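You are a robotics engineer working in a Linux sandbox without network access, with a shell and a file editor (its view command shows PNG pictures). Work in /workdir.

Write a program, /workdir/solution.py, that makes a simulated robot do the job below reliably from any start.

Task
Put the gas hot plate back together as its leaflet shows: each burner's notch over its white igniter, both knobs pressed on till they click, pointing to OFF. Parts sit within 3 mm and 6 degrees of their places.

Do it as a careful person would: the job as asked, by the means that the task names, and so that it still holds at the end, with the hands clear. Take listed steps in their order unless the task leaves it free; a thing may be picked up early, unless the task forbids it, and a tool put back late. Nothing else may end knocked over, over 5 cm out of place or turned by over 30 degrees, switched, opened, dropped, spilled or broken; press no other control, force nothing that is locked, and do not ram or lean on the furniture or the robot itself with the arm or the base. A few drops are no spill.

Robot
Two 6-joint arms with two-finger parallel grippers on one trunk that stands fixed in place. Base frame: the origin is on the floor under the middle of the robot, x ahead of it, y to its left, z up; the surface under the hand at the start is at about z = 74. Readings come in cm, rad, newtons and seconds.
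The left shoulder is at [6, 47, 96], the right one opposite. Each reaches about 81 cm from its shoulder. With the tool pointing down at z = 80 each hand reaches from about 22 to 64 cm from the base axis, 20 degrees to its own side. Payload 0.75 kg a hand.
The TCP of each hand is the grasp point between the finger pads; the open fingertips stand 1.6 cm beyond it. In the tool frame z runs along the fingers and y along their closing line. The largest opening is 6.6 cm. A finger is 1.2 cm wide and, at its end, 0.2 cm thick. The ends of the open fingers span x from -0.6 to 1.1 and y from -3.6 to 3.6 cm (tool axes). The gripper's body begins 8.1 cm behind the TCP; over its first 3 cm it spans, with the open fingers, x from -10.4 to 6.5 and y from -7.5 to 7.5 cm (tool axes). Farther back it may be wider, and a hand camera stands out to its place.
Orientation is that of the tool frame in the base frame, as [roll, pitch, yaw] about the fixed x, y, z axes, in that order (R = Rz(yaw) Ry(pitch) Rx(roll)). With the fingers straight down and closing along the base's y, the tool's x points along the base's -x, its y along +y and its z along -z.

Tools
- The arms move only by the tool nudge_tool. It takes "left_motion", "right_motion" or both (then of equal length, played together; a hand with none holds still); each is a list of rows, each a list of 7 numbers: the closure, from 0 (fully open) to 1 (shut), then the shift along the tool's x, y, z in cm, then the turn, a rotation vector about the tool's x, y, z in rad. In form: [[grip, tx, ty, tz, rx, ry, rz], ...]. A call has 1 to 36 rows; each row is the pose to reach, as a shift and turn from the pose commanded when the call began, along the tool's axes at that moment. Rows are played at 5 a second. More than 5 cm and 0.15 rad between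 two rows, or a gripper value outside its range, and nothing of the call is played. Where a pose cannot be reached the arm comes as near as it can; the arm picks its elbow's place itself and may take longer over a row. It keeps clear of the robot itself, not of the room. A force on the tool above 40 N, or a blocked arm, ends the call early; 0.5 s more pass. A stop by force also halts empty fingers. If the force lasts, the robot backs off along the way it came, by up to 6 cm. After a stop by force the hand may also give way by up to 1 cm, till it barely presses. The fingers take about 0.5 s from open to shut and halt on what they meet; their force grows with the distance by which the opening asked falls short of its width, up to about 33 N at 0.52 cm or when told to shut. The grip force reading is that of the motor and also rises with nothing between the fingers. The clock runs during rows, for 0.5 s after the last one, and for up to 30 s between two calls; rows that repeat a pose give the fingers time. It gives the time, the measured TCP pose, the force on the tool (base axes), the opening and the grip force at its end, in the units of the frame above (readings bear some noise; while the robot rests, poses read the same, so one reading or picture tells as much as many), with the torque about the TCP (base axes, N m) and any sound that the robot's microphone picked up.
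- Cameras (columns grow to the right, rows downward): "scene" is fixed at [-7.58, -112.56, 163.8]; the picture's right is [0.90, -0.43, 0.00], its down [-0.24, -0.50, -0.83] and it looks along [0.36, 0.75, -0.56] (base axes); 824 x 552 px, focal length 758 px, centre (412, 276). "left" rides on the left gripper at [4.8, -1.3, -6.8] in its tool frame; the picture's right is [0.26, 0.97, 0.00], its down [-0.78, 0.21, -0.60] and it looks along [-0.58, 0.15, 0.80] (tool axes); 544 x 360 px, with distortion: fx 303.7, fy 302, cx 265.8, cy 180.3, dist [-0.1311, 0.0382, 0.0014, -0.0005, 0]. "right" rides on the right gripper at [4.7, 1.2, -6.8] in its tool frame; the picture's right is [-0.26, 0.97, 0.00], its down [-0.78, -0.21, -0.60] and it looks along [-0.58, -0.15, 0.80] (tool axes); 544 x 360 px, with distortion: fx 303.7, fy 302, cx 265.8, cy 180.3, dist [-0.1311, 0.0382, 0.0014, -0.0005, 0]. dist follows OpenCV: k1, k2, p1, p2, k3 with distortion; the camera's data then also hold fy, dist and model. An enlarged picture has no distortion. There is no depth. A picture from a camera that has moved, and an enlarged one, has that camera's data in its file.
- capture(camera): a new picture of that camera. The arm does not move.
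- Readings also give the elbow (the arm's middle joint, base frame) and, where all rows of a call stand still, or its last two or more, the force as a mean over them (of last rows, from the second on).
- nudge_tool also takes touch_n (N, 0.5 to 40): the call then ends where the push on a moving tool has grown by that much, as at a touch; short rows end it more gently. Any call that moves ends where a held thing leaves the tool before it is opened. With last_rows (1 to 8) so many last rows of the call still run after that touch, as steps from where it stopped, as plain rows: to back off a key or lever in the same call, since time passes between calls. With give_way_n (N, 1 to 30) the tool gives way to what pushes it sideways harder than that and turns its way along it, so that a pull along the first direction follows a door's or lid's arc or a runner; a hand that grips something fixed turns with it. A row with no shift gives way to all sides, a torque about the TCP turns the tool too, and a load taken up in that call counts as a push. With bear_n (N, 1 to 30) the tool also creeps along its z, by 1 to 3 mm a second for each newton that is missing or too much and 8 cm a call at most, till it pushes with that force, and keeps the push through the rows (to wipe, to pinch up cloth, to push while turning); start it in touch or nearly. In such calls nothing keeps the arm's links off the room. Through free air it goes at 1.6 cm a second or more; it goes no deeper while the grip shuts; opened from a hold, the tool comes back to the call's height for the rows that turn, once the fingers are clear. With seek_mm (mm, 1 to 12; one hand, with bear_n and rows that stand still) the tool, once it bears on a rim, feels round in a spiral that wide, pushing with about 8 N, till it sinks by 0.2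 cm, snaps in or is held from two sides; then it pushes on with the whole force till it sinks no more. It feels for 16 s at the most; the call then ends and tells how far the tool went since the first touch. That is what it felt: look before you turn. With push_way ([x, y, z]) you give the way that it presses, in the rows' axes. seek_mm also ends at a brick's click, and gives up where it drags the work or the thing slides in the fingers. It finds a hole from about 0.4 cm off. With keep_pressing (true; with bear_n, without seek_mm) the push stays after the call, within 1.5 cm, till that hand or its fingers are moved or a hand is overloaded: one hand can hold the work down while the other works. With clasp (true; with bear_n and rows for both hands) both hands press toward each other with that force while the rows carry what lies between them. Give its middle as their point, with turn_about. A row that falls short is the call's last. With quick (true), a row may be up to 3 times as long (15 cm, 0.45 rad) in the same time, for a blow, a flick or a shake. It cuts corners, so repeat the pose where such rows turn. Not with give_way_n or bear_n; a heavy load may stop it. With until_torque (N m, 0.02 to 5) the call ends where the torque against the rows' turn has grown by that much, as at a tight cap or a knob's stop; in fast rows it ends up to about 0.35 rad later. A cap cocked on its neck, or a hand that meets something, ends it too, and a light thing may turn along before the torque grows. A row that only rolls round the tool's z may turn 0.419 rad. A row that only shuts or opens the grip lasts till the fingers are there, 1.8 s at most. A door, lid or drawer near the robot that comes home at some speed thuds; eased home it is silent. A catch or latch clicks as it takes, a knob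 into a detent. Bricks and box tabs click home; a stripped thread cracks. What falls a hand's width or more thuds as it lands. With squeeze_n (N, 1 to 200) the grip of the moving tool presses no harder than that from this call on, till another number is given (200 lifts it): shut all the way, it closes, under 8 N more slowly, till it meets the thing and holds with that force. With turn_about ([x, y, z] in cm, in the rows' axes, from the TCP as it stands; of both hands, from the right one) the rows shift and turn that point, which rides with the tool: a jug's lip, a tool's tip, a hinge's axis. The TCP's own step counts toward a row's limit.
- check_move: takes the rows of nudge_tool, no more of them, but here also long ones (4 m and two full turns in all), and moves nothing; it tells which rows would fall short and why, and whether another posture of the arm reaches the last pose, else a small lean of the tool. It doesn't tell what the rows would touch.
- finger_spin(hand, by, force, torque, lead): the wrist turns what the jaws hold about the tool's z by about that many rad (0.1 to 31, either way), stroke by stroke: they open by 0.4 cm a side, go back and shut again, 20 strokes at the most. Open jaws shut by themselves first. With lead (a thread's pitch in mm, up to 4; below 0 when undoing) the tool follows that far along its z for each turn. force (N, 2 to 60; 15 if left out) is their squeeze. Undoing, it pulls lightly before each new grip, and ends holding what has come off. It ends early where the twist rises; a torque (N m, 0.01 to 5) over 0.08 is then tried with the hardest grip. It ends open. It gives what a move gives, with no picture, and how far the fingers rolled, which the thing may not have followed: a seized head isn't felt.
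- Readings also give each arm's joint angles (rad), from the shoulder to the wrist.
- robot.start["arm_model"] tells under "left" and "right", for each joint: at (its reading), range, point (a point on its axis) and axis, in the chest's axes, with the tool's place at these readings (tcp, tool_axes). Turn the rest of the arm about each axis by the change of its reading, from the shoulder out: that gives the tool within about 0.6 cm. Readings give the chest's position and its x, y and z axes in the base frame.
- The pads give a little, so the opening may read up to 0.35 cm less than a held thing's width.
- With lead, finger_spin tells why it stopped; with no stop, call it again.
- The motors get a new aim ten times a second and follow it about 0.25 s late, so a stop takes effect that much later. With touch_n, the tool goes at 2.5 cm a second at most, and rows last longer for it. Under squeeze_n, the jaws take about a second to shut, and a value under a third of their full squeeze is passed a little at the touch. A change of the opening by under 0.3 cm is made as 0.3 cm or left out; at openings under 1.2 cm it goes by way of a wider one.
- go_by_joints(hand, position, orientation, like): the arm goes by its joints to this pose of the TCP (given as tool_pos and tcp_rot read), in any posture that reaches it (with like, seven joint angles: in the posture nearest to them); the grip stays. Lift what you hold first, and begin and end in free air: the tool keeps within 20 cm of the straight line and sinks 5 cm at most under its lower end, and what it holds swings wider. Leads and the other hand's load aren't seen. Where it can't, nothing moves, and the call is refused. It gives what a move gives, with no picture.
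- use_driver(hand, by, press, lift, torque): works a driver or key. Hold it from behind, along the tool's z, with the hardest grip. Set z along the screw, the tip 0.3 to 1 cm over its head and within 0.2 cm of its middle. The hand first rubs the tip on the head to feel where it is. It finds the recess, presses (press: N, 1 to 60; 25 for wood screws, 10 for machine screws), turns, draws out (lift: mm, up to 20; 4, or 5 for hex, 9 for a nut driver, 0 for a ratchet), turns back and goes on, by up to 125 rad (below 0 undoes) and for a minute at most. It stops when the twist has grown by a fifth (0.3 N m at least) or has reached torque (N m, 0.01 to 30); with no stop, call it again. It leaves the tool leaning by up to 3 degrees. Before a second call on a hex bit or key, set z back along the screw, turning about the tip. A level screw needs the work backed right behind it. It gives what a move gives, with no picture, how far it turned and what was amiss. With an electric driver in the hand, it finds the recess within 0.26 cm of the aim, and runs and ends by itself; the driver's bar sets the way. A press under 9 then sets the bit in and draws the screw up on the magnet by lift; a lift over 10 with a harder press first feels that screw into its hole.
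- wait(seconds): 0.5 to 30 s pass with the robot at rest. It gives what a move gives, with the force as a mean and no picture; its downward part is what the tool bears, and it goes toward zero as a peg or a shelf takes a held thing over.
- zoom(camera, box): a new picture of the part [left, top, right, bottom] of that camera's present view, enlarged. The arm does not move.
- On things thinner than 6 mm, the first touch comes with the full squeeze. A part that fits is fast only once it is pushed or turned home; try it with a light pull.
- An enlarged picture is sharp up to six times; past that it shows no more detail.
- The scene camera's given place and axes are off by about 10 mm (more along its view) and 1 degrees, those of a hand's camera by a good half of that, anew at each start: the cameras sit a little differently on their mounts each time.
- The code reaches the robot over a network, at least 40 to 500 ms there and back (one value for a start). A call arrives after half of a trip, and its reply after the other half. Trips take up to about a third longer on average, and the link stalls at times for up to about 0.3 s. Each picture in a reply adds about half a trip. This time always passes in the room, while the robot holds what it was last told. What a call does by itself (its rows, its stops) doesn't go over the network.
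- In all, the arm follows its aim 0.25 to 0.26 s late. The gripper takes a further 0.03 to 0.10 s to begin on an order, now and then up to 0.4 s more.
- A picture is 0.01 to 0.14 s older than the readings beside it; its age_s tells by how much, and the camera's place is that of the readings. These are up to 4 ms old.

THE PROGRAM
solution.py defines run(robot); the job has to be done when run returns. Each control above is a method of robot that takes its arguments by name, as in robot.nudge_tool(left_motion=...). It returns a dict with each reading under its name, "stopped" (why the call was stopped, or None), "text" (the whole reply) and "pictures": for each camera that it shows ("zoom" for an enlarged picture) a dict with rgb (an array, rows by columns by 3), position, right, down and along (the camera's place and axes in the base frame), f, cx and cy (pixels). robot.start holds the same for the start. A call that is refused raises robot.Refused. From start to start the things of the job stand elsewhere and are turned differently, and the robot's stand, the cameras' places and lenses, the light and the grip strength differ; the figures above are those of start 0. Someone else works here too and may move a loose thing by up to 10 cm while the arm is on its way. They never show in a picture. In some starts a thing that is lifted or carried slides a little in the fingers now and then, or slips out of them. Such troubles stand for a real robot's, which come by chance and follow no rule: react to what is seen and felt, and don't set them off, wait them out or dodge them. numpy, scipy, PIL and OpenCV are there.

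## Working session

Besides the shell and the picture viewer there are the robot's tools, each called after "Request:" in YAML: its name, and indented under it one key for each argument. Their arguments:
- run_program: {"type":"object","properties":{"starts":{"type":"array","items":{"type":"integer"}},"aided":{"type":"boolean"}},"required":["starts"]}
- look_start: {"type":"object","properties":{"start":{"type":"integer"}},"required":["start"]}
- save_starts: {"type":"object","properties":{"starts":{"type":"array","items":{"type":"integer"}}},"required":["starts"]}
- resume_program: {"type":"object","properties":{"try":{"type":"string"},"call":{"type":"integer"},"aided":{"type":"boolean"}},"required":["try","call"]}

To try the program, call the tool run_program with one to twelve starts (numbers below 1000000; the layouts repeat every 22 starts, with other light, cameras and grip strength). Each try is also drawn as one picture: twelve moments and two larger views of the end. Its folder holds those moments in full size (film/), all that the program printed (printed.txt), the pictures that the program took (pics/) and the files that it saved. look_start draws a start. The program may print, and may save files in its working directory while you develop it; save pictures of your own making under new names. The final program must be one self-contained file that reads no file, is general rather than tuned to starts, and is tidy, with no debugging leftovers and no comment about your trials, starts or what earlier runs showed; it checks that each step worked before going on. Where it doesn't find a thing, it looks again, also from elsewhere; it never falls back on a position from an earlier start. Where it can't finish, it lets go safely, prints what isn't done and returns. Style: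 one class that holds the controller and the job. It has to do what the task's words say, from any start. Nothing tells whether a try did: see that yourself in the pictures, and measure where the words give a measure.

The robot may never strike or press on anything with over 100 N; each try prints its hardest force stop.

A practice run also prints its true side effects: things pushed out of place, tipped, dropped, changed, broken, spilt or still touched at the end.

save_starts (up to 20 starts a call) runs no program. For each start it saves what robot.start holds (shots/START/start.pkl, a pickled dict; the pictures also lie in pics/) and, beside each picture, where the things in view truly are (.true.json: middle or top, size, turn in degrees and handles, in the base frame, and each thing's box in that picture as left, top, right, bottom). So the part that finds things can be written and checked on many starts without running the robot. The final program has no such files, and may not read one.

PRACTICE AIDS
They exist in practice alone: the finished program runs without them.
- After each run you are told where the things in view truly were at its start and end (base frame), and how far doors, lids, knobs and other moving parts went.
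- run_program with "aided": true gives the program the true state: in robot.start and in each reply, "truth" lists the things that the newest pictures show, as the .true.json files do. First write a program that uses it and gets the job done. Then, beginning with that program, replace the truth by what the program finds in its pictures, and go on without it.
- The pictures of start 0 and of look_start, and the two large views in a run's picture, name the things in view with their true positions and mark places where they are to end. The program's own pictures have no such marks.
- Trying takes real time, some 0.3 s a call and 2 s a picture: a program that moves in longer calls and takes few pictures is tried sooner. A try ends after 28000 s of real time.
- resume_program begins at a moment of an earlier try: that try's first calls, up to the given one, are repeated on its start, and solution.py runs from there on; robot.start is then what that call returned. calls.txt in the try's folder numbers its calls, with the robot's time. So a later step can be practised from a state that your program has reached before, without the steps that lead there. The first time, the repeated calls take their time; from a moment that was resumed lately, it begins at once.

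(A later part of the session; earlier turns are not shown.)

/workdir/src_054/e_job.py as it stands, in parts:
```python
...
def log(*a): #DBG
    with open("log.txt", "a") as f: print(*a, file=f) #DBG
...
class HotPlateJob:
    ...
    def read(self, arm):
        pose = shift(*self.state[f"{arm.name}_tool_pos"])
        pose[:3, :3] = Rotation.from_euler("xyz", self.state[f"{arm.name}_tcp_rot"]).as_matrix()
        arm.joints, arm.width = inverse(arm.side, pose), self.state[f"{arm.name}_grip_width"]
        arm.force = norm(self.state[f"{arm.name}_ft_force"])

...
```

```bash
cd /workdir && sed -n 540,765p src/e_job.py
```

```text
        tried = 0 #DBG
        for pose, reaches, bar in guesses:
            if best.merit < bar:
                best = better(best, pose, reaches)
                tried += 1 #DBG
        if part.kind.turns == 1 and doubt[5] > 0.02:
            best = better(best, face_mark(part.kind, best.pose, views, 12 * DEG), NARROW, 0.03)
        self.dump(part, views, doubt, pivot, near, best) #DBG
        if best.score > SEEN:
            spin = yaw_of(inv(best.pose) @ part.pose) if part.kind.turns > 4 else 0
            part.pose = best.pose @ turn(Z, spin)
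        self.show(views[-1], part, f"{part.kind.name} {best.score:.2f} {best.count} n{tried}") #DBG
        return best.score > SEEN

    def track(self, part, view, doubt):
        slid = slide_onto_edges(part.kind.shape, part.pose, view, 60)
        guesses = [(part.pose, NARROW, CLEAR), (part.pose, WIDE, CLEAR), (slid, WIDE, CLEAR)]
        return self.refit(part, [view], guesses, doubt)

    def study(self, part):
        """Looks closely at a part from two sides, or from one if the two don't agree; tells whether it is there."""
        kind = part.kind
        both = self.look_from_above(middle_of(part), 17 + kind.radius, 2, kind.radius + 2)
        guesses = [(part.pose, WIDE, 1), *((pose, WIDE, bar - 0.15) for pose, bar in lying_poses(kind, part.pose))]
        for views in (both, both[:1]):
            if views and self.refit(part, views, guesses, [1, 1, 1, 0.3, 0.3, 0.3]):
                if kind.step:
                    part.pose = face_up(kind, part.pose, views)
                if kind.turns == 1:
                    part.pose = face_mark(kind, part.pose, views)
                doubt = np.array([0.3, 0.3, 0.3, 0.1, 0.1, 0.1])
                if abs(part.pose[Z, Z]) > np.cos((2 if kind is GRATE else 8) * DEG):
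                    part.pose, doubt[3:5] = laid_level(part.pose), 0.002
                if self.refit(part, views, [(part.pose, NARROW, 1)], doubt):
                    return True
        return False

    def measure_held(self, arm, view):
        """Learns how the part lies in the fingers, where it may have slid or swung."""
        part, tool, pivot, play = arm.part, self.tool(arm), arm.planned @ PAD, arm.grip.play

        def moved(axis, amount):
            return tool @ PAD @ from_vector(arm.slip + amount * np.eye(6)[axis]) @ inv(pivot)

        kind, before, spin = part.kind, moved(0, 0), 2.5 * play[5]
        part.pose = before
        guesses = [(before, NARROW, 1), (before, WIDE, 0.85), (moved(Z, 0.45), WIDE, 0.85)]
        guesses += [(moved(*move), WIDE, CLEAR) for move in ((Z, -0.45), (5, spin), (5, -spin), (4, 0.2), (4, -0.2))]
        guesses += [(moved(3, way * 10 * play[3]), WIDE, SEEN) for way in (1, -1)]
        shows = len(outline(kind.shape, before, view, self.scenery(part)).points) > 25
        if shows and not any(self.refit(part, [view], guesses, scale * play, pivot) for scale in (1, 3)):
            raise Trouble(f"the {kind.name} has slipped")
        if kind.material == BRASS:
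            # The notch lies between the fingers, so they cannot hide it.
            unmasked = Record(**{**vars(view), "free": np.ones_like(view.free)})
            part.pose = face_mark(kind, part.pose @ turn(Z, yaw_of(inv(part.pose) @ before)), [unmasked], 15 * DEG)
        arm.grasp = inv(part.pose) @ tool
        slip = to_vector(inv(PAD) @ inv(arm.grasp) @ pivot) * [1, 0, 1, 1, 1, 1]
        log(f"      held width {arm.width}", to_vector(inv(PAD) @ inv(arm.grasp) @ pivot).round(3)) #DBG
        if norm((slip - arm.slip) * [1, 1, 1, 4, 4, 4]) > 0.22:
            arm.slip = slip

    def is_seated(self, seat):
        """Whether the part, as last measured, sits in its place; under the next part it is measured less well."""
        kind, part, slack = seat.kind, seat.part, 1.5 if seat.cover and seat.cover.done else 1
        error = inv(self.plate @ seat.pose) @ part.pose
        period = 2 * np.pi / kind.turns
        yaw = 0 if kind.turns > 4 else (yaw_of(error) + period / 2) % period - period / 2
        if norm(error[:3, 3]) < 3: log(f"      seat error", error[:3, 3].round(2), f"tilt {tilt_of(error) / DEG:.1f} yaw {yaw / DEG:.1f}") #DBG
        return (norm(error[:2, 3]) < 0.24 * slack and abs(error[Z, 3]) < 0.22 * slack and tilt_of(error) < 3.5 * DEG
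                and abs(yaw) < 4.8 * DEG and (kind is not KNOB or part.clicked))

    # ------------------------------------------------------------ searching

    def ground(self):
        """Map of the height at which a loose part would lie."""
        return np.maximum(self.board[Z, 3], heights_of(PLATE_BODY, self.plate, 23))

    def around_board(self, margin=4):
        return beyond_board(self.board, MAP_POINTS) < margin

    def survey(self, area, distance=31):
        """Pictures that between them show the area of the map."""
        views, unseen, ground = [], area.astype(np.float32), self.ground()
        for _ in range(12):
            if unseen.sum() < 0.02 * area.sum():
                break
            cell = np.unravel_index((cv2.blur(unseen, (81, 101)) * cv2.blur(unseen, (9, 9))).argmax(), unseen.shape)
            point = np.array([MAP_X[cell], MAP_Y[cell], ground[cell]])
            unseen[distance_from(shift(*point)) < 6] = 0
            for view in self.look_from_above(point, distance):
                views.append(view)
                unseen[from_above(view, ground, self.plate)[1] & (distance_from(view.pose) < 22)] = 0
        self.dump_survey(views) #DBG
        return views

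    def take_stock(self):
        """Finds the board and the parts on it."""
        self.board = self.board_under_plate()
        beside_plate = self.ground() < self.plate[Z, 3] - 1
        for distance in (31, 27):
            views = self.survey(self.around_board() & beside_plate, distance)
            board = find_board(views, self.plate)
            if board is not None:
                self.board = board
                return self.add_missing_parts(views, self.around_board() & beside_plate)
        raise Trouble("the board was not found")

    def search(self, area, distance):
        self.add_missing_parts(self.survey(area & on_table(self.board, MAP_POINTS), distance), area)

    def is_missing(self, kind):
        return sum(part.kind is kind for part in self.parts) < sum(seat.kind is kind for seat in self.seats)

    def may_be(self, kind, pose):
        """Whether a part of this kind is missing, and no known part explains what shows at the pose."""
        def rivals(part):
            small = max(part.kind.radius, kind.radius) < PAN.radius
            alike = part.kind.material == kind.material or part.pose[Z, 3] < self.plate[Z, 3] - 1
            return (part.kind is kind or small and alike) and norm((part.pose - pose)[:2, 3]) < kind.radius

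        return self.is_missing(kind) and not any(map(rivals, self.parts))

    def spots_in(self, views, area, kind, count):
        """The likeliest spots in the area, on the board and on the plate, for a missing part of this kind."""
        area, ground, spots = area & on_table(self.board, MAP_POINTS), self.ground(), []
        for level in (self.board[Z, 3], self.plate[Z, 3]):
            colours = mosaic(views, level + 0.65 * kind.height, self.plate, self.board)
            likely = likely_spots(kind, colours, area & (np.abs(ground - level) < 1))
            spots += [(kind, shift(0, 0, level) @ spot) for spot in likely
                      if self.may_be(kind, shift(0, 0, level) @ spot)][:count]
        return spots

    def add_parts(self, spots, views):
        """Adds the parts whose shapes fit the views at these spots; well off the board, a fit must be better."""
        others, fits = [(PLATE, self.plate), *self.scenery()], []
        for kind, spot in spots:
            found = recognise(kind, spot, 1.5 if spot[Z, 3] > self.board[Z, 3] + 1 else 0.25, views, others)
            found.score -= 0.04 * np.clip(beyond_board(self.board, spot[None, :3, 3])[0] - 2, 0, 4)
            fits.append((kind, found))
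        for kind, found in sorted(fits, key=lambda pair: -pair[1].score):
            if found.score > 0.62 and self.may_be(kind, found.pose):
                self.parts.append(Record(kind=kind, pose=found.pose, clicked=False))
                log(f"   found {kind.name} {found.score:.2f}", found.pose[:3, 3].round(1), f"tilt {tilt_of(found.pose) / DEG:.0f} yaw {yaw_of(found.pose) / DEG:.0f}") #DBG

    def add_missing_parts(self, views, area):
        """Adds the parts that the views show; a likely spot that they leave in doubt gets a closer look."""
        spots = [spot for kind in filter(self.is_missing, KINDS) for spot in self.spots_in(views, area, kind, 4)]
        self.add_parts(spots, views)
        for kind, spot in spots:
            if self.may_be(kind, spot):
                log("   closer look", kind.name, spot[:3, 3]) #DBG
                views = self.look_from_above(spot[:3, 3], 20 + kind.radius)
                self.dump_survey(views) #DBG
                self.add_parts([(kind, spot), *self.spots_in(views, distance_from(spot) < 6, kind, 1)], views)

    # ------------------------------------------------------------ planning

    def free_spots(self, part, margin=0.0):
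        """Poses on the board where the part can be laid down."""
        kind = part.kind
        yaws = [0] if kind.turns > 4 or margin else np.arange(12) * 30 * DEG / kind.turns
        x, y, yaw = grid(np.arange(-16, 17, 2), np.arange(-42, 43, 2.5), yaws)
        spots = self.board @ shift(x, y, 0) @ turn(Z, yaw)
        points = apply(spots, kind.shape.edges[::len(kind.shape.edges) // 120, :3])
        clear = widen(self.terrain(part), 1.25 + margin)[cells_of(points)] < self.board[Z, 3] + 0.1
        return spots[(clear & (beyond_board(self.board, points) < -0.4 - 2 * margin)).all(1)]

    def tipping_spots(self, arm):
        """Poses just over the board from which a part held across its waist tips onto its base, and their costs."""
        kind = arm.part.kind
        tools = hand_pose(*grid(AROUND[::4], DEG * np.arange(-90, 46, 6)))
        poses = tools @ inv(arm.grasp)
        hull, margins = hand_hull(arm.side, arm.grip.opening)
        part_low = apply(poses, kind.shape.edges[:, :3])[..., Z].min(1)
        lowest = np.minimum(part_low, (apply(tools, hull)[..., Z] - margins).min(1) - 0.2)
        costs = 12 * np.arccos(np.clip(poses[:, Z, Z], -1, 1)) + (part_low - lowest)
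        good = costs < costs.min() + 4
        poses = (shift(0, 0, -lowest) @ poses)[good]
        return (self.free_spots(arm.part, 1)[:, None] @ poses).reshape(-1, 4, 4), costs[good]

    def seat_tools(self, arm, seat, hands):
        """Tool poses that seat a part held by each of the grasps, level or a little tipped, and their extra costs."""
        tips, turns = grid(seat.kind.tips, np.arange(seat.kind.turns) * 2 * np.pi / seat.kind.turns)
        places = shift(0, 0, seat.kind.radius * tips) @ self.plate @ seat.pose @ turn(Z, turns)
        tools = places[:, None] @ hands @ (PAD @ turn(Y, tips) @ inv(PAD))[:, None]
        return tools, 12 * tips[:, None] + failure_costs(seat, arm, tools)

    def put_costs(self, arm, seat, grip, room):
        """Cost of seating a part with each grasp of a grip."""
        if not grip.seats:
            return np.full(len(grip.hands), np.inf)
        tools, extra = self.seat_tools(arm, seat, grip.hands)
        return (extra + self.tool_costs(arm, tools, grip.opening, room, 2 * (seat.kind is GRATE))).min(0)

    def take_costs(self, arm, seat, grip, room):
        """Cost of each grasp of a grip on the seat's part as it lies."""
        part = seat.part
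        tools, (up, hover) = part.pose @ grip.hands, approach(part, grip)
        costs = np.maximum(self.tool_costs(arm, tools, grip.opening, room, 12 * (part.kind is GRATE)),
                           self.tool_costs(arm, shift(*hover * up) @ tools, FULL_OPENING, room))
        return grip.costs + costs + failure_costs(seat, arm, tools)

    def plan(self, seat, regrasp_cost):
        """How to take a seat's part: the arm, the grip and the grasp, and the spot to set it down at first, if any."""
        part = seat.part
        room = self.room(part)
        ways = [Record(arm=arm, grip=grip, take=self.take_costs(arm, seat, grip, room),
                       put=self.put_costs(arm, seat, grip, room))
                for arm in self.arms for grip in part.kind.grips]
        options = [((way.take + way.put).min(), way, (way.take + way.put).argmin(), None) for way in ways]

        def by_way_of(spots, way, end):
            """Each of some good grasps for one end of the way, with its cost for each spot."""
            for index in np.argsort(end)[:150:len(end) // 400 + 1]:
                if np.isfinite(end[index]):
                    tools = shift(0, 0, -0.1) @ spots @ way.grip.hands[index]
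                    yield index, end[index] + self.tool_costs(
                        way.arm, tools, way.grip.opening, room, 30 * (part.kind is GRATE))

        if min(option[0] for option in options) > regrasp_cost + 2 and len(spots := self.free_spots(part)):
            onward = np.full(len(spots), np.inf)
            for way in ways:
                for _, costs in by_way_of(spots, way, way.put + way.grip.costs):
                    onward = np.minimum(onward, costs)
            onward += regrasp_cost + 0.01 * norm((spots - part.pose)[:, :2, 3], axis=1)
```

```bash
cd /workdir && cat src/a_geometry.py src/b_shapes.py
```

```text
"""Puts the gas hot plate together: knobs, drip pans, burners, caps and grates.

Lengths are in cm and angles in rad; poses are 4 x 4 matrices. Things are measured by fitting
the outlines of simple solid models to the pictures of the hand cameras.
"""
import pickle, sys #DBG
import re
from contextlib import suppress
from itertools import product
from types import SimpleNamespace as Record

import cv2
import numpy as np
from numpy.linalg import inv, norm
from scipy.ndimage import gaussian_filter1d, maximum_filter1d
from scipy.optimize import least_squares
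from scipy.spatial.transform import Rotation

X, Y, Z = range(3)
DEG = np.pi / 180
UP = np.array([0.0, 0.0, 1.0])


# ---------------------------------------------------------------- poses

def turn(axis, angle):
    """Rotation(s) about a coordinate axis."""
    angle = np.asarray(angle, float)
    i, j = (axis + 1) % 3, (axis + 2) % 3
    pose = np.zeros(angle.shape + (4, 4))
    pose[..., axis, axis] = pose[..., 3, 3] = 1
    pose[..., i, i] = pose[..., j, j] = np.cos(angle)
    pose[..., j, i], pose[..., i, j] = np.sin(angle), -np.sin(angle)
    return pose


def shift(x, y, z):
    """Translation(s)."""
    offset = np.stack(np.broadcast_arrays(x, y, z), -1)
    pose = np.tile(np.eye(4), offset.shape[:-1] + (1, 1))
    pose[..., :3, 3] = offset
    return pose


def from_vector(vector):
    """Pose from a translation followed by a rotation vector."""
    pose = shift(*vector[:3])
    pose[:3, :3] = Rotation.from_rotvec(vector[3:]).as_matrix()
    return pose


def to_vector(pose):
    return np.concatenate([pose[..., :3, 3], Rotation.from_matrix(pose[..., :3, :3]).as_rotvec()], -1)


def apply(pose, points):
    return points @ np.swapaxes(pose[..., :3, :3], -1, -2) + pose[..., None, :3, 3]


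def unit(vectors):
    return vectors / (norm(vectors, axis=-1, keepdims=True) + 1e-12)


def tilt_of(pose):
    return np.arccos(np.clip(pose[2, 2], -1, 1))


def yaw_of(pose):
    return np.arctan2(pose[1, 0] - pose[0, 1], pose[0, 0] + pose[1, 1])


def laid_level(pose):
    """A nearly level pose made quite level, whichever way up it is."""
    level = from_vector([0, 0, 0, *np.cross(pose[:3, Z], UP * np.sign(pose[Z, Z]))]) @ pose
    level[:3, 3] = pose[:3, 3]
    return level


def grid(*axes):
    """All combinations of the given values, as one flat array for each axis."""
    return [a.ravel() for a in np.meshgrid(*axes, indexing="ij")]


def ring(radius, z, count):
    angle = (np.arange(count) + 0.5) * 2 * np.pi / count
    return np.c_[radius * np.cos(angle), radius * np.sin(angle), np.full(count, z)]


# ---------------------------------------------------------------- the robot's build

LEFT, RIGHT = -1, 1
UPPER_ARM, ELBOW_SET, FOREARM, HAND = np.hypot(30, 6), np.arctan2(6, 30), 30.0, 20.0
JOINT_LOW = np.array([-3.054, -1.815, ELBOW_SET, -3.054, 0.0, -3.054])
JOINT_HIGH = np.array([3.054, 1.221, 2.6, 3.054, 2.199, 3.054])
FULL_OPENING = 6.59
PAD_X, TIP_Z = 0.4, 1.6
SAG, FRICTION = DEG * np.array([[0, 1.6, 0.7, 0, -0.3, 0], [0.15, 1.2, 0.35, 0.2, 0.1, 0.2]])
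HEAVY_SAG = DEG * np.array([0, 0.9, 0.2, 0, 0, 0])
LIFTING_LEVER = 45.6
PLATFORM_X, PLATFORM_Z = 19.0, 85.5
MOUNT = {LEFT: from_vector([4.77, -1.27, -6.83, -0.544, -0.419, 1.265]),
         RIGHT: from_vector([4.77, 1.27, -6.83, -0.449, -0.582, 1.760])}


def shoulder(side):
    return np.array([6.0, -47.0 * side, 96.0])


def forward(side, joints):
    """Tool pose(s) for the six joint angles."""
    waist, lift, elbow, roll, pitch, spin = np.moveaxis(joints, -1, 0)
    return (shift(*shoulder(side)) @ turn(Z, side * waist) @ turn(Y, lift) @ shift(6, 0, 30)
            @ turn(Y, elbow) @ shift(0, 0, FOREARM)
            @ turn(Z, side * roll) @ turn(Y, pitch) @ turn(Z, side * spin) @ shift(0, 0, HAND))


def inverse(side, pose):
    """Joint angles for tool pose(s); out of reach, the elbow comes out straight."""
    wrist = pose[..., :3, 3] - HAND * pose[..., :3, 2] - shoulder(side)
    span = np.clip(norm(wrist, axis=-1), 5, UPPER_ARM + FOREARM - 1e-9)
    bend = np.pi - np.arccos((UPPER_ARM ** 2 + FOREARM ** 2 - span ** 2) / (2 * UPPER_ARM * FOREARM))
    waist = np.arctan2(wrist[..., 1], wrist[..., 0])
    lift = (np.arctan2(norm(wrist[..., :2], axis=-1), wrist[..., 2]) - ELBOW_SET
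            - np.arctan2(FOREARM * np.sin(bend), UPPER_ARM + FOREARM * np.cos(bend)))
    rest = turn(Y, -(lift + bend + ELBOW_SET)) @ turn(Z, -waist) @ pose
    return np.stack([side * waist, lift, bend + ELBOW_SET,
                     side * np.arctan2(rest[..., 1, 2], rest[..., 0, 2]),
                     np.arccos(np.clip(rest[..., 2, 2], -1, 1)),
                     side * np.arctan2(rest[..., 2, 1], -rest[..., 2, 0])], -1)


def strain(joints):
    """Cost of a posture: it grows near the joints' limits and is infinite too close to them."""
    room = np.minimum(joints - JOINT_LOW, JOINT_HIGH - joints) - [0.1, 0.06, 0.35, 0.1, 0.25, 0.07]
    cost = (np.exp(-np.abs(room) / [0.1, 0.1, 0.22, 0.1, 0.15, 0.06]) * [1, 2, 5, 1, 2, 1]).sum(-1)
    return np.where((room > 0).all(-1), cost, np.inf)


def too_far_to_lift(joints):
    """Whether the arm's weight lies so far out that the shoulder can hold a heavy part but not raise it."""
    _, lift, elbow, roll, pitch, _ = np.moveaxis(joints, -1, 0)
    upper_arm, forearm = np.sin(lift + ELBOW_SET), np.sin(lift + elbow)
    hand = forearm * np.cos(pitch) + np.cos(lift + elbow) * np.cos(roll) * np.sin(pitch)
    return UPPER_ARM * upper_arm + 0.62 * FOREARM * forearm + 0.29 * HAND * hand > LIFTING_LEVER


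def hand_pose(heading, lean):
    """Fingers down and leaning toward the heading, which is also the camera's side."""
    return turn(Z, heading) @ turn(Y, -np.asarray(lean)) @ turn(X, np.pi)


def finger_points(opening, sign, lengths):
    """Points on the four long edges of a finger, at these lengths behind its tip."""
    return np.array([[x + widening * back, sign * (opening / 2 + y + slope * back), 1.44 - back]
                     for back in lengths
                     for x, widening in ((0.913, 0.198), (-0.084, -0.353))
                     for y, slope in ((0.0, 0.096), (0.163, 0.442))])


def hand_hull(side, opening):
    """Points on the hand (tool frame) and the room to keep under each."""
    tips = [finger_points(opening, sign, [1.44 - TIP_Z, 0.7]) for sign in (1, -1)]
    body = [finger_points(opening, sign, [1.6, 2.6, 3.6, 4.6]) for sign in (1, -1)]
    body += [np.c_[tuple(grid(*block))] for block in (
        ([-2.5, 0, 2.6], np.outer([1, -1], opening / 2 + np.array([1, 2.5, 4])), [-3.5, -6]),
        ([-2.5, 2.5], np.linspace(-7.5, 7.5, 7), [-8.1, -11]),
        ([-3, 3], [-3, 3], [-15, -20]),
        ([3.5, 6.5], 1.3 * side + np.array([-2, 0, 2]), [-5.8, -9]),
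        ([-5, -7.5], [-2.3, 0, 2.3], [-8.1]),
        ([-10.4], [-2.3, 0, 2.3], [-9.4]),
        ([-11.2], [-2.3, 0, 2.3], [-11.7]))]
    tips, body = np.vstack(tips), np.vstack(body)
    return np.vstack([tips, body]), np.r_[np.full(len(tips), 0.05), np.full(len(body), 0.6)]


# ---------------------------------------------------------------- solid models

GROUND, RED, BLACK, STEEL, BRASS, WHITE, MIRROR, HOLE, WOOD = range(9)


def contrast_table():
    """For two materials, the mix of red, green and blue in which the first is the brighter."""
    table = np.zeros((9, 9, 3))
    for first, second, mix in (
            (RED, GROUND, (0.8, -1.3, 0)), (RED, BLACK, (1, -0.4, 0)), (RED, STEEL, (0.6, -0.7, -0.5)),
            (RED, WHITE, (0, -0.5, -0.5)), (RED, BRASS, (0.5, -1.5, 1)),
            (BLACK, GROUND, (-0.4, -0.4, -0.2)), (BLACK, STEEL, (-0.4, -0.4, -0.2)),
            (BLACK, BRASS, (-0.8, -0.4, 0)), (BLACK, WHITE, (-0.3, -0.3, -0.3)),
            (BRASS, GROUND, (0.3, 0.3, -1.3)), (BRASS, HOLE, (0.5, 0.3, -1.3)), (BRASS, STEEL, (0.5, 0.2, -1)),
            (STEEL, GROUND, (-1, 0, 1.4)), (STEEL, MIRROR, (-1, 0, 1.4))):
        table[first, second], table[second, first] = mix, np.negative(mix)
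    return table


CONTRAST = contrast_table()


def tube(inner, outer, low, high, material, at=(0, 0), wall=None, rounding=0.0):
    return (*at, inner, outer - rounding, low + rounding, high - rounding,
            material, material if wall is None else wall, rounding)


def block(xs, ys, zs, material, rounding=0.0):
    limits = np.sort([xs, ys, zs]) + [rounding, -rounding]
    return (*limits.ravel(), material, rounding)


def solid(tubes=(), blocks=(), step=0.2, roughness=0.0, most_in_ring=110):
    """A model of upright tubes and blocks, with points along its edges.

    Rounded pieces are kept as their sharp cores; the hull has them at full size.
    """
    tubes, blocks = np.reshape(tubes, (-1, 9)), np.reshape(blocks, (-1, 8))
    edges = []
    for x, y, inner, outer, low, high, _, _, rounding in tubes:
        for radius, z in zip(*grid([r for r in (inner, outer) if r], [low, high] if high - low > 0.05 else [high])):
            points = ring(radius, z, int(np.clip(6.3 * radius / step, 12, most_in_ring)))
            edges.append(np.c_[points + [x, y, 0], unit(np.cross([0, 0, 1], points)), np.full(len(points), rounding)])
    for *limits, _, rounding in blocks:
        limits = np.reshape(limits, (3, 2))
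        flat = limits[Z, 1] - limits[Z, 0] < 0.05
        for axis in (X, Y) if flat else (X, Y, Z):
            values = [limits[X], limits[Y], limits[Z, 1:] if flat else limits[Z]]
            count = int(np.clip((limits[axis, 1] - limits[axis, 0]) / step, 1, 40))
            values[axis] = np.linspace(*limits[axis], 2 * count + 1)[1::2]
            points = np.c_[tuple(grid(*values))]
            edges.append(np.c_[points, np.tile([*np.eye(3)[axis], rounding], (len(points), 1))])
    hull = Record(tubes=tubes + tubes[:, -1:] * [0, 0, 0, 1, -1, 1, 0, 0, 0],
                  blocks=blocks + blocks[:, -1:] * [-1, 1, -1, 1, -1, 1, 0, 0])
    return Record(tubes=tubes, blocks=blocks, hull=hull, edges=np.vstack(edges), roughness=roughness)


def cast(shape, eye, rays):
    """How far along each ray from the eye the shape is met, and its material there."""
    rays = np.where(np.abs(rays) < 1e-9, 1e-9, rays)
    dx, dy, dz = rays.T[..., None]
    x, y, inner, outer, low, high, material, wall, _ = shape.tubes.T
    x, y, flat = x - eye[X], y - eye[Y], dx * dx + dy * dy
    middle, aside = (dx * x + dy * y) / flat, (dx * y - dy * x) ** 2 / flat
    outside, bore = (np.sqrt(np.maximum(r * r - aside, 0) / flat) for r in (outer, inner))
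    first, last = np.sort([(low - eye[Z]) / dz, (high - eye[Z]) / dz], axis=0)
    near = np.maximum(first, middle - outside)
    materials = np.where(near > first, wall, material)
    in_bore = np.abs(near - middle) < bore
    near, materials = np.where(in_bore, middle + bore, near), np.where(in_bore, material, materials)
    depths = np.where((near < np.minimum(last, middle + outside)) & (near > 0), near, np.inf)

    near, far = 0, np.inf
    for axis in (X, Y, Z):
        a, b = (shape.blocks[:, 2 * axis + k] - eye[axis] for k in (0, 1))
        a, b = a / rays[:, axis, None], b / rays[:, axis, None]
        near, far = np.maximum(near, np.minimum(a, b)), np.minimum(far, np.maximum(a, b))
    depths = np.hstack([depths, np.where(near < far, near, np.inf)])
    materials = np.hstack([materials, np.broadcast_to(shape.blocks[:, 6], near.shape)])
    nearest = np.arange(len(rays)), depths.argmin(1)
    return depths[nearest], np.where(np.isfinite(depths[nearest]), materials[nearest], GROUND).astype(int)


# The plate's frame lies in the middle of its top, x from the knobs toward the burners.
PLATE_HEIGHT = 5.6
BURNER_X, KNOB_X, SEAT_Y, FOOT = 2.8, -8.3, 9.5, 6.6
LETTER_STROKES = (
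    (-0.50, 0.60, 3.57, 3.85), (-0.50, 0.60, 2.88, 3.16), (-0.06, 0.19, 2.98, 3.72), (-0.50, 0.60, 2.45, 2.73),
    (-0.38, 0.48, -2.57, -2.33), (-0.38, -0.17, -2.99, -2.38),
    (2.56, 3.48, 0.01, 0.25), (3.28, 3.48, -0.46, 0.12), (2.88, 3.09, -0.44, 0.12),
    (2.56, 3.48, -0.78, -0.54), (3.28, 3.48, -1.25, -0.68), (2.88, 3.09, -1.23, -0.68))


def plate_shape():
    tubes, blocks = [], [block((-10.97, 10.97), (-18.97, 18.97), (-4.5, 0), RED, 0.91)]
    for y, peg, igniter in ((SEAT_Y, 1.0, 2.35), (-SEAT_Y, 0.71, 1.75)):
        tubes += [tube(0, 0.79, 0, 0.445, BLACK, (BURNER_X + i, y + j))
                  for i in (FOOT, -FOOT) for j in (FOOT, -FOOT)]
        tubes += [tube(0, 2.865, 0.29, 0.59, STEEL, (BURNER_X, y)),
                  tube(0, 2.95, 0, 0.25, STEEL, (BURNER_X, y)),
                  tube(0, peg, 0.3, 1.55, BRASS, (BURNER_X, y), rounding=0.2),
                  tube(0, 0.2, 0.4, 2.1, WHITE, (BURNER_X - igniter, y), rounding=0.08),
                  tube(0, 0.7, 0.03, 0.05, STEEL, (KNOB_X, y)),
                  tube(0, 0.28, 0, 1.2, BRASS, (KNOB_X, y), rounding=0.08),
                  tube(0.25, 0.485, 0, 0.02, WHITE, (KNOB_X + 3.02, y + 0.815)),
                  tube(0.23, 0.455, 0, 0.02, WHITE, (KNOB_X + 0.05, y - 3.465))]
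        blocks += [block((KNOB_X + x0, KNOB_X + x1), (y + y0, y + y1), (0, 0.02), WHITE)
                   for x0, x1, y0, y1 in LETTER_STROKES]
    return solid(tubes, blocks, 0.25)


PLATE = plate_shape()
PLATE_BODY = solid(blocks=[block((-11, 11), (-19, 19), (-4.5, 0), RED)], step=10)

TABLE_Z, BOARD_THICKNESS, TABLE_BEFORE_BOARD = 74.0, 1.2, 2.5
BOARD_HALF = np.array([17.5, 44.0])
BOARD = solid(blocks=[block(*np.outer(BOARD_HALF, [-1, 1]), (-BOARD_THICKNESS, 0), WOOD)], step=10)


# A part's frame lies in the middle of its underside, x toward a knob's mark or a burner's notch.
def grip(holds, depth, width, opening, cost=0.0, most_lean=46, seats=True, flat=False):
    """Tool poses at every lean for holds whose y is the closing line; the fingertips go so deep below them.

    Its play is how far the part may lie off the planned pose; flat faces can only turn about the closing line.
    """
    index, lean = grid(np.arange(len(holds)), DEG * np.arange(-20, most_lean + 1, 3))
    beyond = (depth - 0.55 * np.abs(np.sin(lean))) / np.cos(lean)
    hands = holds[index] @ hand_pose(0, lean) @ shift(-PAD_X, 0, beyond - TIP_Z)
    costs = np.broadcast_to(cost, len(holds))[index] + ((lean - 10 * DEG) / (28 * DEG)) ** 2
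    return Record(hands=hands, costs=costs, width=width, opening=min(opening, FULL_OPENING),
                  low=holds[0, Z, 3] - depth, seats=seats,
                  play=np.array([0.2, 0.04, 0.2, 0.005 if flat else 0.02, 0.025, 0.005 if flat else 0.06]))


def part_kind(name, shape, radius, height, turns, material, seat, entry, grips, tips=(0,), waist=None, step=None):
    """A kind of part.

    turns is its symmetry, entry the depth of its seat and tips how far it may go in tipped. A small
    round part has a waist, the height of its widest belt, and may have a step that rings one of its faces.
    """
    return Record(**locals())


AROUND = DEG * np.arange(0, 360, 5)
FALLEN = 50 * DEG


def grip_across(kind, pose):
    """The grip on the waist of a part that has fallen over; the farther upright it can turn it, the cheaper."""
    holds = shift(0, 0, kind.waist) @ turn(Z, AROUND)
    ups = (pose @ holds)[:, Z, :3]
    holds = (holds @ turn(Y, np.arctan2(ups[:, X], ups[:, Z])))[np.abs(ups[:, Y]) < 0.06]
    across = grip(holds, min(kind.height - kind.waist - 0.08, 0.8), 2 * kind.radius, 2 * kind.radius + 1.6, seats=False)
    lean_when_upright = np.arctan2(across.hands[:, Z, X], -across.hands[:, Z, Z])
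    across.costs += 15 * np.maximum(np.abs(lean_when_upright + 16 * DEG) - 59 * DEG, 0)
    across.low = -kind.radius * np.sin(tilt_of(pose))
    return across


def knob_kind():
    shape = solid([tube(0, 1.7, 0, 1.2, BLACK)],
                  [block((-1.65, 1.65), (-0.6, 0.6), (1.2, 2.7), BLACK, 0.3),
                   block((0.29, 1.47), (-0.14, 0.14), (2.69, 2.71), WHITE)], 0.12)
    by_ridge = grip(shift(0, 0, 2.1) @ turn(Z, [0, np.pi]), 0.7, 1.2, 3.0, most_lean=49, flat=True)
    by_skirt = grip(shift(0, 0, 0.9) @ turn(Z, AROUND[::2]), 0.7, 3.4, 5.0, 2.0, seats=False)
    return part_kind("knob", shape, radius=1.7, height=2.7, turns=1, material=BLACK,
                     seat=shift(KNOB_X, 0, 0.15), entry=1.1, grips=[by_ridge, by_skirt], waist=0.6)


def pan_kind():
    shape = solid([tube(5.85, 6.03, 0.2, 1.43, STEEL, wall=MIRROR), tube(3.12, 5.9, 0.1, 0.2, STEEL, wall=MIRROR)],
                  step=0.14, roughness=0.03, most_in_ring=240)
    around, sign = grid(AROUND[::2], [1, -1])
    wall = turn(Z, around) @ shift(5.76, 0, 1.0) @ turn(Y, 14 * DEG) @ turn(Z, sign * np.pi / 2)
    return part_kind("drip pan", shape, radius=6.0, height=1.5, turns=36, material=STEEL,
                     seat=shift(BURNER_X, 0, 0), entry=2.1, grips=[grip(wall, 0.6, 0.2, 1.6)])


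def burner_kind(name, radius, bore):
    shape = solid([tube(0, radius, 0.06, 1.25, BRASS), tube(0, bore, 1.25, 1.26, HOLE),
                   tube(radius - 0.95, radius - 0.07, 1.25, 1.98, BRASS)],
                  [block((radius - 0.79, radius + 0.1), (-0.37, 0.37), (1.98, 1.99), HOLE)], 0.1, 0.05)
    beside_notch = shift(0, 0, 1.3) @ turn(Z, AROUND[np.abs(np.cos(AROUND)) > np.sin(1.15 / radius)])
    return part_kind(name, shape, radius, height=2.0, turns=1, material=BRASS,
                     seat=shift(BURNER_X, 0, 0.6) @ turn(Z, np.pi), entry=1.5, tips=[0, 3 * DEG, 6 * DEG],
                     grips=[grip(beside_notch, 0.8, 2 * radius, 2 * radius + 1.6)],
                     waist=1.0, step=Record(radius=radius - 0.95, z=1.98, on_top=True))


def cap_kind(name, radius):
    shape = solid([tube(0, radius, 0.5, 1.02, BLACK, rounding=0.08), tube(0, radius - 1.2, 0, 0.5, BLACK)], step=0.15)
    return part_kind(name, shape, radius, height=1.2, turns=24, material=BLACK,
                     seat=shift(BURNER_X, 0, 2.0), entry=0.5, tips=[0, 3 * DEG, 6 * DEG],
                     grips=[grip(shift(0, 0, 0.8) @ turn(Z, AROUND[::2]), 0.6, 2 * radius, 2 * radius + 1.6)],
                     waist=0.76, step=Record(radius=radius - 1.2, z=1.4, on_top=False))


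def grate_kind():
    tubes = [tube(0, 0.35, 0, 2.1, BLACK, (i, j), rounding=0.15) for i in (FOOT, -FOOT) for j in (FOOT, -FOOT)]
    blocks = []
    for sign in (1, -1):
        for across, along, zs in (((6.2, 7), (-7, 7), (1.97, 2.97)), ((3.4, 7), (-0.35, 0.35), (2.97, 4.17))):
            across = sign * np.array(across)
            blocks += [block(across, along, zs, BLACK, 0.15), block(along, across, zs, BLACK, 0.15)]
    quarter, back = grid(np.arange(4) * np.pi / 2, [0, np.pi])
    by_spoke = grip(turn(Z, quarter) @ shift(0, 5.2, 4.1) @ turn(Z, back), 0.85, 3.6, 5.2, most_lean=55)
    quarter, along, back = grid(np.arange(4) * np.pi / 2, [-3.8, 3.8], [0, np.pi])
    by_frame = grip(turn(Z, quarter) @ shift(along, FOOT, 2.6) @ turn(Z, back), 0.95, 0.8, 2.4, 25.0)
    return part_kind("grate", solid(tubes, blocks, 0.35), radius=9.9, height=4.2, turns=4, material=BLACK,
                     seat=shift(BURNER_X, 0, 0), entry=0.8, grips=[by_spoke, by_frame])


KNOB, PAN, GRATE = knob_kind(), pan_kind(), grate_kind()
LARGE_BURNER, SMALL_BURNER = burner_kind("large burner", 2.8, 1.125), burner_kind("small burner", 2.2, 0.83)
LARGE_CAP, SMALL_CAP = cap_kind("large cap", 2.9), cap_kind("small cap", 2.3)

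KINDS = (GRATE, PAN, LARGE_BURNER, SMALL_BURNER, LARGE_CAP, SMALL_CAP, KNOB)

# The leaflet's steps in their order, each with the y of its seat on the plate.
STEPS = ((KNOB, SEAT_Y), (KNOB, -SEAT_Y), (PAN, SEAT_Y), (PAN, -SEAT_Y),
         (LARGE_BURNER, SEAT_Y), (SMALL_BURNER, -SEAT_Y), (LARGE_CAP, SEAT_Y), (SMALL_CAP, -SEAT_Y),
         (GRATE, SEAT_Y), (GRATE, -SEAT_Y))
```

```bash
cd /workdir && cat lg.sh tr.sh; sed -n 272,293p src/e_job.py; grep -n -E "==|press|STOP|NOT IN|TROUBLE|heard|plan cost|lower" runs/055_start111*/log.txt | head -120
```

```text
#!/bin/bash
# lg.sh run step [exclude] [lines]: compact log of the n-th step (1-based)
awk -v s=$2 '/^==/{n++} n==s' runs/$1/log.txt | grep -v "${3:-plate view}" | sed 's/ err \[.*//; s/; the commanded pose is now the measured one//; s/(the readings are from after the stop)//; s/the force on the tool passed its limit at//; s/\[ */[/g' | awk '{$1=$1};1' | cut -c1-130 | sed -n "${4:-1,400}p" | paste -sd'|'
#!/bin/bash
for d in "$@"; do echo -n "$(basename $d): "; grep -E "^==|TROUBLE|SURVEY|NOT IN|not seated|STOP|FOLLOW" $d/log.txt 2>/dev/null | awk '/^==/{n++; next} /SURVEY/{printf "S%d ", n; next} /STOP/{printf "!%d ", n; next} /NOT IN/{printf "N%d ", n; next} /not seated/{printf "r%d ", n; next} {sub(/ *TROUBLE /,""); sub(/the /,""); printf "[%d %s] ", n, substr($0,1,40)}'; echo; done | cut -c1-600

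    def glide(self, arm, goal, heights, direction):
        """Moves the tool along its way of approach, to these heights over a pose."""
        self.play(arm, self.solve(arm, shift(*np.outer(arm.up, heights)) @ goal) + self.lead(arm, direction))

    def height_over(self, arm, goal):
        return (self.tool(arm) - goal)[:3, 3] @ arm.up

    def aimed_height(self, arm, goal):
        return (self.tool_at(arm, arm.aim - self.lead(arm, 1)) - goal)[:3, 3] @ arm.up

    def lower(self, arm, goal, beyond=0.5):
        """Lowers the tool onto a pose, aiming at most so far beyond it; gives the height that is left."""
        aim = self.aimed_height(arm, goal)
        limit = aim - self.height_over(arm, goal) - beyond
        with suppress(Stopped):
            while aim > limit and self.height_over(arm, goal) > 0.07:
                end = max(aim - max(self.height_over(arm, goal) - 0.12, 0.2), limit)
                self.glide(arm, goal, np.linspace(aim, end, 2 + int((aim - end) / 0.25))[1:], 1)
                aim = end
                log("      lower", round(aim, 2), (self.tool(arm) - goal)[:3, 3].round(2), self.state[arm.name + "_ft_force"]) #DBG
        return self.height_over(arm, goal)
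37:== knob 9.5 731.7
40:   plan cost 8.6 right w1.2 lean 16 [ 51.573 -34.676] [inf inf inf inf]
46:      lower 0.11 [0.04 0.13 0.23] [2.5, 2.1, 4.5]
47:      lower -0.09 [-0.01  0.12  0.07] [1.9, 1.5, 6.1]
53:      lower -0.1 [ 0.04 -0.03  0.08] [-0.2, -0.8, 4.8]
54:      lower -0.3 [ 0.03 -0.03 -0.01] [-4.8, -2.0, 7.6]
58:   plan cost 5.1 right w1.2 lean 43 None [inf inf 5.1 inf]
64:      lower 0.22 [-0.26 -0.21 -0.01] [-5.5, -6.3, 6.3]
85:      lower -0.05 [0.02 0.08 0.81] [-7.8, -9.5, 10.3]
86:      lower -0.74 [0.05 0.09 0.77] [-5.4, -2.4, 15.6]
87:      lower -0.87 [0.06 0.09 0.77] [-9.0, -5.8, 15.5]
88:   NOT IN
105:      lower -0.03 [-0.01  0.07  0.11] [-2.4, -3.2, 4.6]
106:      lower -0.23 [0.02 0.08 0.09] [2.3, 4.0, 4.8]
107:      lower -0.43 [0.04 0.09 0.08] [-1.6, -2.2, 6.6]
108:      lower -0.63 [0.07 0.07 0.06] [-4.2, -5.7, 9.4]
109:      press -0.93 [0.07 0.06 0.04] [-0.4, 2.8, 11.8]
110:      press -1.23 [0.07 0.07 0.01] [1.2, 8.0, 14.0]
111:      press -1.53 [0.09 0.08 0.02] [-3.0, 2.9, 15.6]
112:      press -1.83 [0.1  0.08 0.02] [-10.1, -6.8, 17.8]
113:      press -2.13 [0.11 0.09 0.02] [-13.2, -10.3, 19.9]
114:      press -2.43 [0.13 0.1  0.01] [-20.7, -19.9, 21.5]
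115:      STOP stopped in row 2 (right hand): the force on the tool passed its limit at 40 N (the readings are from after the stop); the commanded pose is now the measured one [ 0.94  0.96  0.96 -0.78  0.93 -1.78] [-4.7, -4.5, 2.1] glide press
116:   NOT IN
117:   TROUBLE the knob does not go into its place
120:      lower -0.13 [-0.03 -0.02  0.01] [-3.8, -5.2, 6.4]
123:   plan cost 5.6 right w1.2 lean 43 None [inf inf 5.6 inf]
129:      lower 0.12 [-0.16 -0.06  0.02] [-4.0, -5.5, 5.9]
142:      lower 0.03 [0.02 0.03 0.23] [1.8, 3.3, 4.2]
143:      lower -0.17 [0.04 0.04 0.07] [2.5, 3.2, 4.7]
144:      press -0.47 [0.06 0.04 0.06] [1.4, 2.6, 7.3]
145:      press -0.77 [0.07 0.05 0.05] [-2.5, -0.5, 10.0]
146:      press -1.07 [0.08 0.05 0.03] [-1.8, 1.9, 13.4]
147:      press -1.37 [0.09 0.06 0.02] [-8.8, -7.3, 14.8]
148:      press -1.67 [0.1  0.08 0.02] [-7.8, -4.3, 16.7]
149:      press -1.97 [0.12 0.09 0.  ] [-17.5, -16.1, 19.6]
150:      press -2.27 [ 0.13  0.09 -0.01] [-15.8, -12.2, 21.1]
151:      press -2.57 [ 0.16  0.12 -0.04] [-16.9, -13.6, 22.4]
152:      heard: snap
153:      press -2.87 [ 0.16  0.13 -0.1 ] [-16.5, -10.6, 23.8]
157:== knob -9.5 1084.9
160:   plan cost 0.7 right w1.2 lean 13 None [inf inf 0.7 inf]
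166:      lower 0.11 [0.01 0.07 0.15] [2.6, -0.5, 5.6]
167:      lower -0.09 [-0.01  0.1   0.02] [1.0, -0.8, 4.3]
184:      lower 0.02 [0.05 0.09 0.76] [0.4, 0.1, 15.8]
185:      lower -0.63 [0.04 0.07 0.02] [-0.7, -0.6, 13.4]
186:      press -0.93 [ 0.06  0.06 -0.01] [0.8, 0.7, 19.1]
187:      press -1.23 [ 0.06  0.06 -0.02] [-1.2, 0.1, 21.1]
188:      heard: snap
189:      press -1.53 [ 0.03  0.03 -0.12] [-5.8, -3.0, 23.2]
193:== drip pan 9.5 1186.2
196:   plan cost 6.6 left w0.2 lean 41 None [6.6 inf]
202:      lower 0.14 [-0.35 -0.   -0.1 ] [-10.8, 2.7, 6.9]
219:      lower 0.06 [ 0.05 -0.06  0.13] [5.9, -5.3, 4.3]
220:      lower -0.14 [ 0.06 -0.06  0.12] [-3.5, 3.8, 6.9]
221:      lower -0.34 [ 0.07 -0.08  0.12] [-5.5, 6.3, 7.5]
222:      lower -0.54 [ 0.09 -0.13  0.09] [-14.4, 13.6, 9.6]
223:      lower -0.74 [ 0.13 -0.14  0.08] [-11.7, 10.3, 11.6]
224:      lower -0.76 [ 0.14 -0.14  0.08] [-10.4, 10.8, 9.3]
228:== drip pan -9.5 1318.2
231:   plan cost 0.7 right w0.2 lean 16 None [inf 0.7]
237:      lower 0.0 [-0.01  0.02  0.12] [4.1, -0.7, 5.3]
238:      lower -0.2 [-0.03  0.03 -0.09] [0.8, -0.9, 5.2]
259:      lower 0.13 [-0.08  0.    0.07] [-11.6, -6.6, 2.5]
260:      lower -0.07 [-0.07  0.   -0.09] [-12.1, -8.2, 3.1]
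264:== large burner 9.5 1440.2
268:   plan cost 13.5 right w5.6 lean 19 [ 45.967 -12.075] [inf inf]
274:      lower 0.18 [-0.17 -0.28 -0.17] [-6.5, -16.2, 6.1]
280:      lower 0.1 [ 0.02 -0.1   0.09] [-2.2, -3.1, 5.2]
281:      lower -0.1 [ 0.06 -0.06  0.05] [-3.4, -2.8, 5.8]
286:   plan cost 7.9 right w5.6 lean 43 None [inf 7.9]
290:      lower -0.09 [-0.06 -0.19 -0.09] [-6.8, -9.8, 5.2]
315:      lower 0.25 [-0.09  0.14  0.48] [3.1, 1.8, 4.3]
316:      lower -0.1 [-0.07  0.13  0.46] [-3.9, -3.8, 8.7]
317:      lower -0.44 [-0.    0.13  0.42] [-13.3, -10.6, 9.7]
318:      lower -0.57 [0.03 0.12 0.4 ] [-5.0, -4.0, 9.8]
319:   NOT IN
332:      lower 0.15 [-0.05 -0.01  0.27] [4.6, 2.9, 3.7]
333:      lower -0.05 [-0.02 -0.04  0.08] [-15.7, -13.6, 4.8]
334:      lower -0.25 [-0.02 -0.04 -0.09] [-12.4, -11.4, 5.2]
338:== small burner -9.5 1702.8
342:   plan cost 5.6 right w4.4 lean 16 None [inf 5.6]
346:      lower 0.2 [0.07 0.07 0.45] [0.0, 0.0, 4.4]
347:      lower -0.13 [0.05 0.07 0.1 ] [-0.3, -0.1, 4.9]
348:      lower -0.33 [ 0.07  0.07 -0.09] [2.6, 2.0, 4.1]
373:      lower 0.02 [-0.01  0.09  0.43] [-1.3, -1.5, 5.9]
374:      lower -0.29 [-0.01  0.07 -0.03] [2.1, 1.3, 4.9]
378:== drip pan 9.5 1794.2
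384:== drip pan -9.5 1818.8
390:== large burner 9.5 1851.7
397:== small burner -9.5 1879.2
404:== large cap 9.5 1906.1
408:   plan cost 7.5 right w5.8 lean 43 None [12.7  7.5]
412:      lower -0.02 [-0.07 -0.21 -0.15] [-5.1, -9.7, 5.8]
441:      lower 0.02 [-0.08 -0.02  0.15] [-4.8, -4.5, 3.9]
442:      lower -0.18 [-0.08  0.   -0.06] [-18.3, -15.0, 5.5]
446:== small cap -9.5 2004.1
450:   plan cost 2.3 right w4.6 lean 31 None [inf 2.3]
456:      lower 0.19 [-0.08 -0.16  0.15] [-2.3, -1.6, 5.2]
457:      lower -0.01 [-0.09 -0.18 -0.01] [-2.4, -2.8, 6.5]
474:      lower 0.14 [-0.04  0.04  0.06] [2.9, 1.6, 4.9]
478:== grate 9.5 2090.0
481:   plan cost 18.0 left w3.6 lean 25 [60.532 20.176] [ inf 40.3  inf  inf]
485:      lower 0.17 [ 0.13 -0.07  0.41] [6.1, -3.1, 4.9]
486:      lower -0.13 [ 0.09 -0.06  0.1 ] [4.9, -1.8, 5.7]
487:      lower -0.33 [ 0.09 -0.05 -0.13] [6.7, -4.4, 5.0]
532:      lower -0.1 [-0.13 -0.07  0.13] [6.5, -2.4, 2.9]
533:      lower -0.3 [-0.1  -0.09  0.07] [-2.4, 1.9, 5.1]
537:   plan cost 12.5 left w3.6 lean 55 None [12.5 31.4  inf  inf]
543:      lower 0.23 [-0.38  0.29  0.06] [-10.8, 8.4, 6.6]
563:      lower 0.1 [-0.06 -0.02  0.47] [3.1, -3.2, 1.6]
564:      lower -0.24 [-0.09 -0.02  0.05] [-21.9, 22.9, 4.4]
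568:== grate -9.5 2484.1
571:   plan cost 1.4 right w3.6 lean 25 None [ inf  inf  1.4 25.8]
575:      lower 0.22 [0.14 0.09 0.47] [2.0, 0.9, 4.9]
576:      lower -0.13 [0.05 0.09 0.04] [-2.1, -0.6, 4.5]
600:      lower -0.11 [0.04 0.01 0.12] [2.7, 0.4, 2.2]
601:      lower -0.31 [0.09 0.05 0.01] [1.2, 0.7, 2.9]
605:== large cap 9.5 2606.4
612:== small cap -9.5 2641.1
```

```bash
cd /workdir && python - <<'E'
import glob,re,numpy as np
for d in sorted(glob.glob('runs/05[2-5]_start*')):
    L=open(d+'/log.txt').read().split('\n')
    out=[];cur=[]
    for l in L:
        m=re.match(r'\s+press (\S+) \[(.*?)\] \[(.*?)\]',l)
        if m: cur.append((float(m[1]),np.array(eval('['+m[3]+']'))))
        elif 'heard' in l: pass
        elif cur:
            f=np.array([c[1] for c in cur]); out.append(f"aim{cur[-1][0]:.1f} lat{np.linalg.norm(f[:,:2],axis=1).max():.0f} z{f[:,2].max():.0f}"+(' STOP' if 'STOP' in l else '')); cur=[]
    s=int(d.split('start')[1])
    print(s,s%22,' | '.join(out))
E
```

```text
66 0 aim-2.1 lat18 z23 | aim-1.7 lat14 z23
67 1 aim-2.8 lat29 z27 STOP | aim-1.1 lat1 z16
76 10 aim-2.2 lat11 z28 | aim-2.1 lat14 z24
77 11 aim-1.9 lat6 z23 | aim-1.0 lat1 z18
78 12 aim-2.3 lat16 z25
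79 13 aim-1.5 lat9 z17 | aim-1.3 lat4 z22
80 14 aim-1.9 lat5 z24 | aim-1.1 lat7 z24
81 15 aim-2.3 lat11 z28 | aim-1.6 lat5 z25
82 16 aim-2.5 lat18 z27 | aim-1.6 lat7 z22
83 17 aim-1.5 lat12 z22 | aim-2.2 lat11 z24
85 19 aim-1.6 lat10 z28 | aim-2.2 lat7 z26
86 20 aim-2.1 lat17 z24 | aim-1.1 lat5 z17
88 0 aim-2.0 lat7 z23 | aim-1.6 lat7 z24
89 1 aim-2.6 lat30 z23 | aim-1.6 lat12 z22
90 2 aim-1.2 lat6 z21 | aim-1.6 lat3 z21
91 3 aim-2.4 lat11 z25 | aim-2.1 lat17 z24
92 4 aim-1.8 lat8 z24 | aim-1.4 lat3 z22
93 5 aim-1.7 lat6 z23 | aim-1.6 lat7 z23
94 6 aim-1.5 lat11 z18 | aim-1.5 lat14 z20
95 7 aim-2.4 lat16 z21 | aim-2.2 lat29 z21
96 8 aim-2.0 lat14 z24 | aim-0.9 lat2 z17
97 9 aim-1.6 lat7 z22 | aim-1.1 lat12 z18
98 10 aim-1.6 lat8 z18 | aim-2.1 lat31 z21
99 11 aim-2.0 lat6 z24 | aim-1.4 lat5 z21
100 12 aim-1.6 lat16 z21 | aim-1.1 lat6 z23
101 13 aim-2.0 lat12 z22 | aim-1.6 lat6 z26
102 14 aim-2.0 lat8 z23 | aim-1.2 lat3 z22
103 15 aim-1.6 lat6 z21 | aim-1.8 lat6 z28
104 16 aim-1.7 lat9 z22 | aim-1.5 lat6 z22
105 17 aim-1.5 lat10 z21 | aim-2.0 lat7 z22
106 18 aim-2.4 lat14 z24 | aim-1.5 lat5 z23
107 19 aim-1.5 lat12 z18
108 20 aim-1.9 lat9 z22 | aim-1.2 lat3 z23
109 21 aim-1.6 lat5 z25 | aim-1.9 lat7 z23
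119 9 aim-1.8 lat9 z25 | aim-1.0 lat17 z20
141 9 aim-1.6 lat6 z20 | aim-1.1 lat9 z18
110 0 aim-1.1 lat3 z14 | aim-1.6 lat8 z19
111 1 aim-2.4 lat29 z22 STOP | aim-2.9 lat24 z24 | aim-1.5 lat7 z23
112 2 aim-1.2 lat2 z18 | aim-1.9 lat4 z27
113 3 aim-2.3 lat19 z26 | aim-1.6 lat7 z19
114 4 aim-2.5 lat10 z30 | aim-1.2 lat5 z17
115 5 aim-1.6 lat3 z24 | aim-1.9 lat7 z27
116 6 aim-2.1 lat10 z21 | aim-1.9 lat8 z24
117 7 aim-2.2 lat16 z21 | aim-1.9 lat11 z20
118 8 aim-1.6 lat9 z21 | aim-1.3 lat4 z25
120 10 aim-2.1 lat8 z26 | aim-2.0 lat8 z25
121 11 aim-2.7 lat32 z24 STOP | aim-1.3 lat6 z21
122 12 aim-2.0 lat13 z26 | aim-1.0 lat1 z18
```

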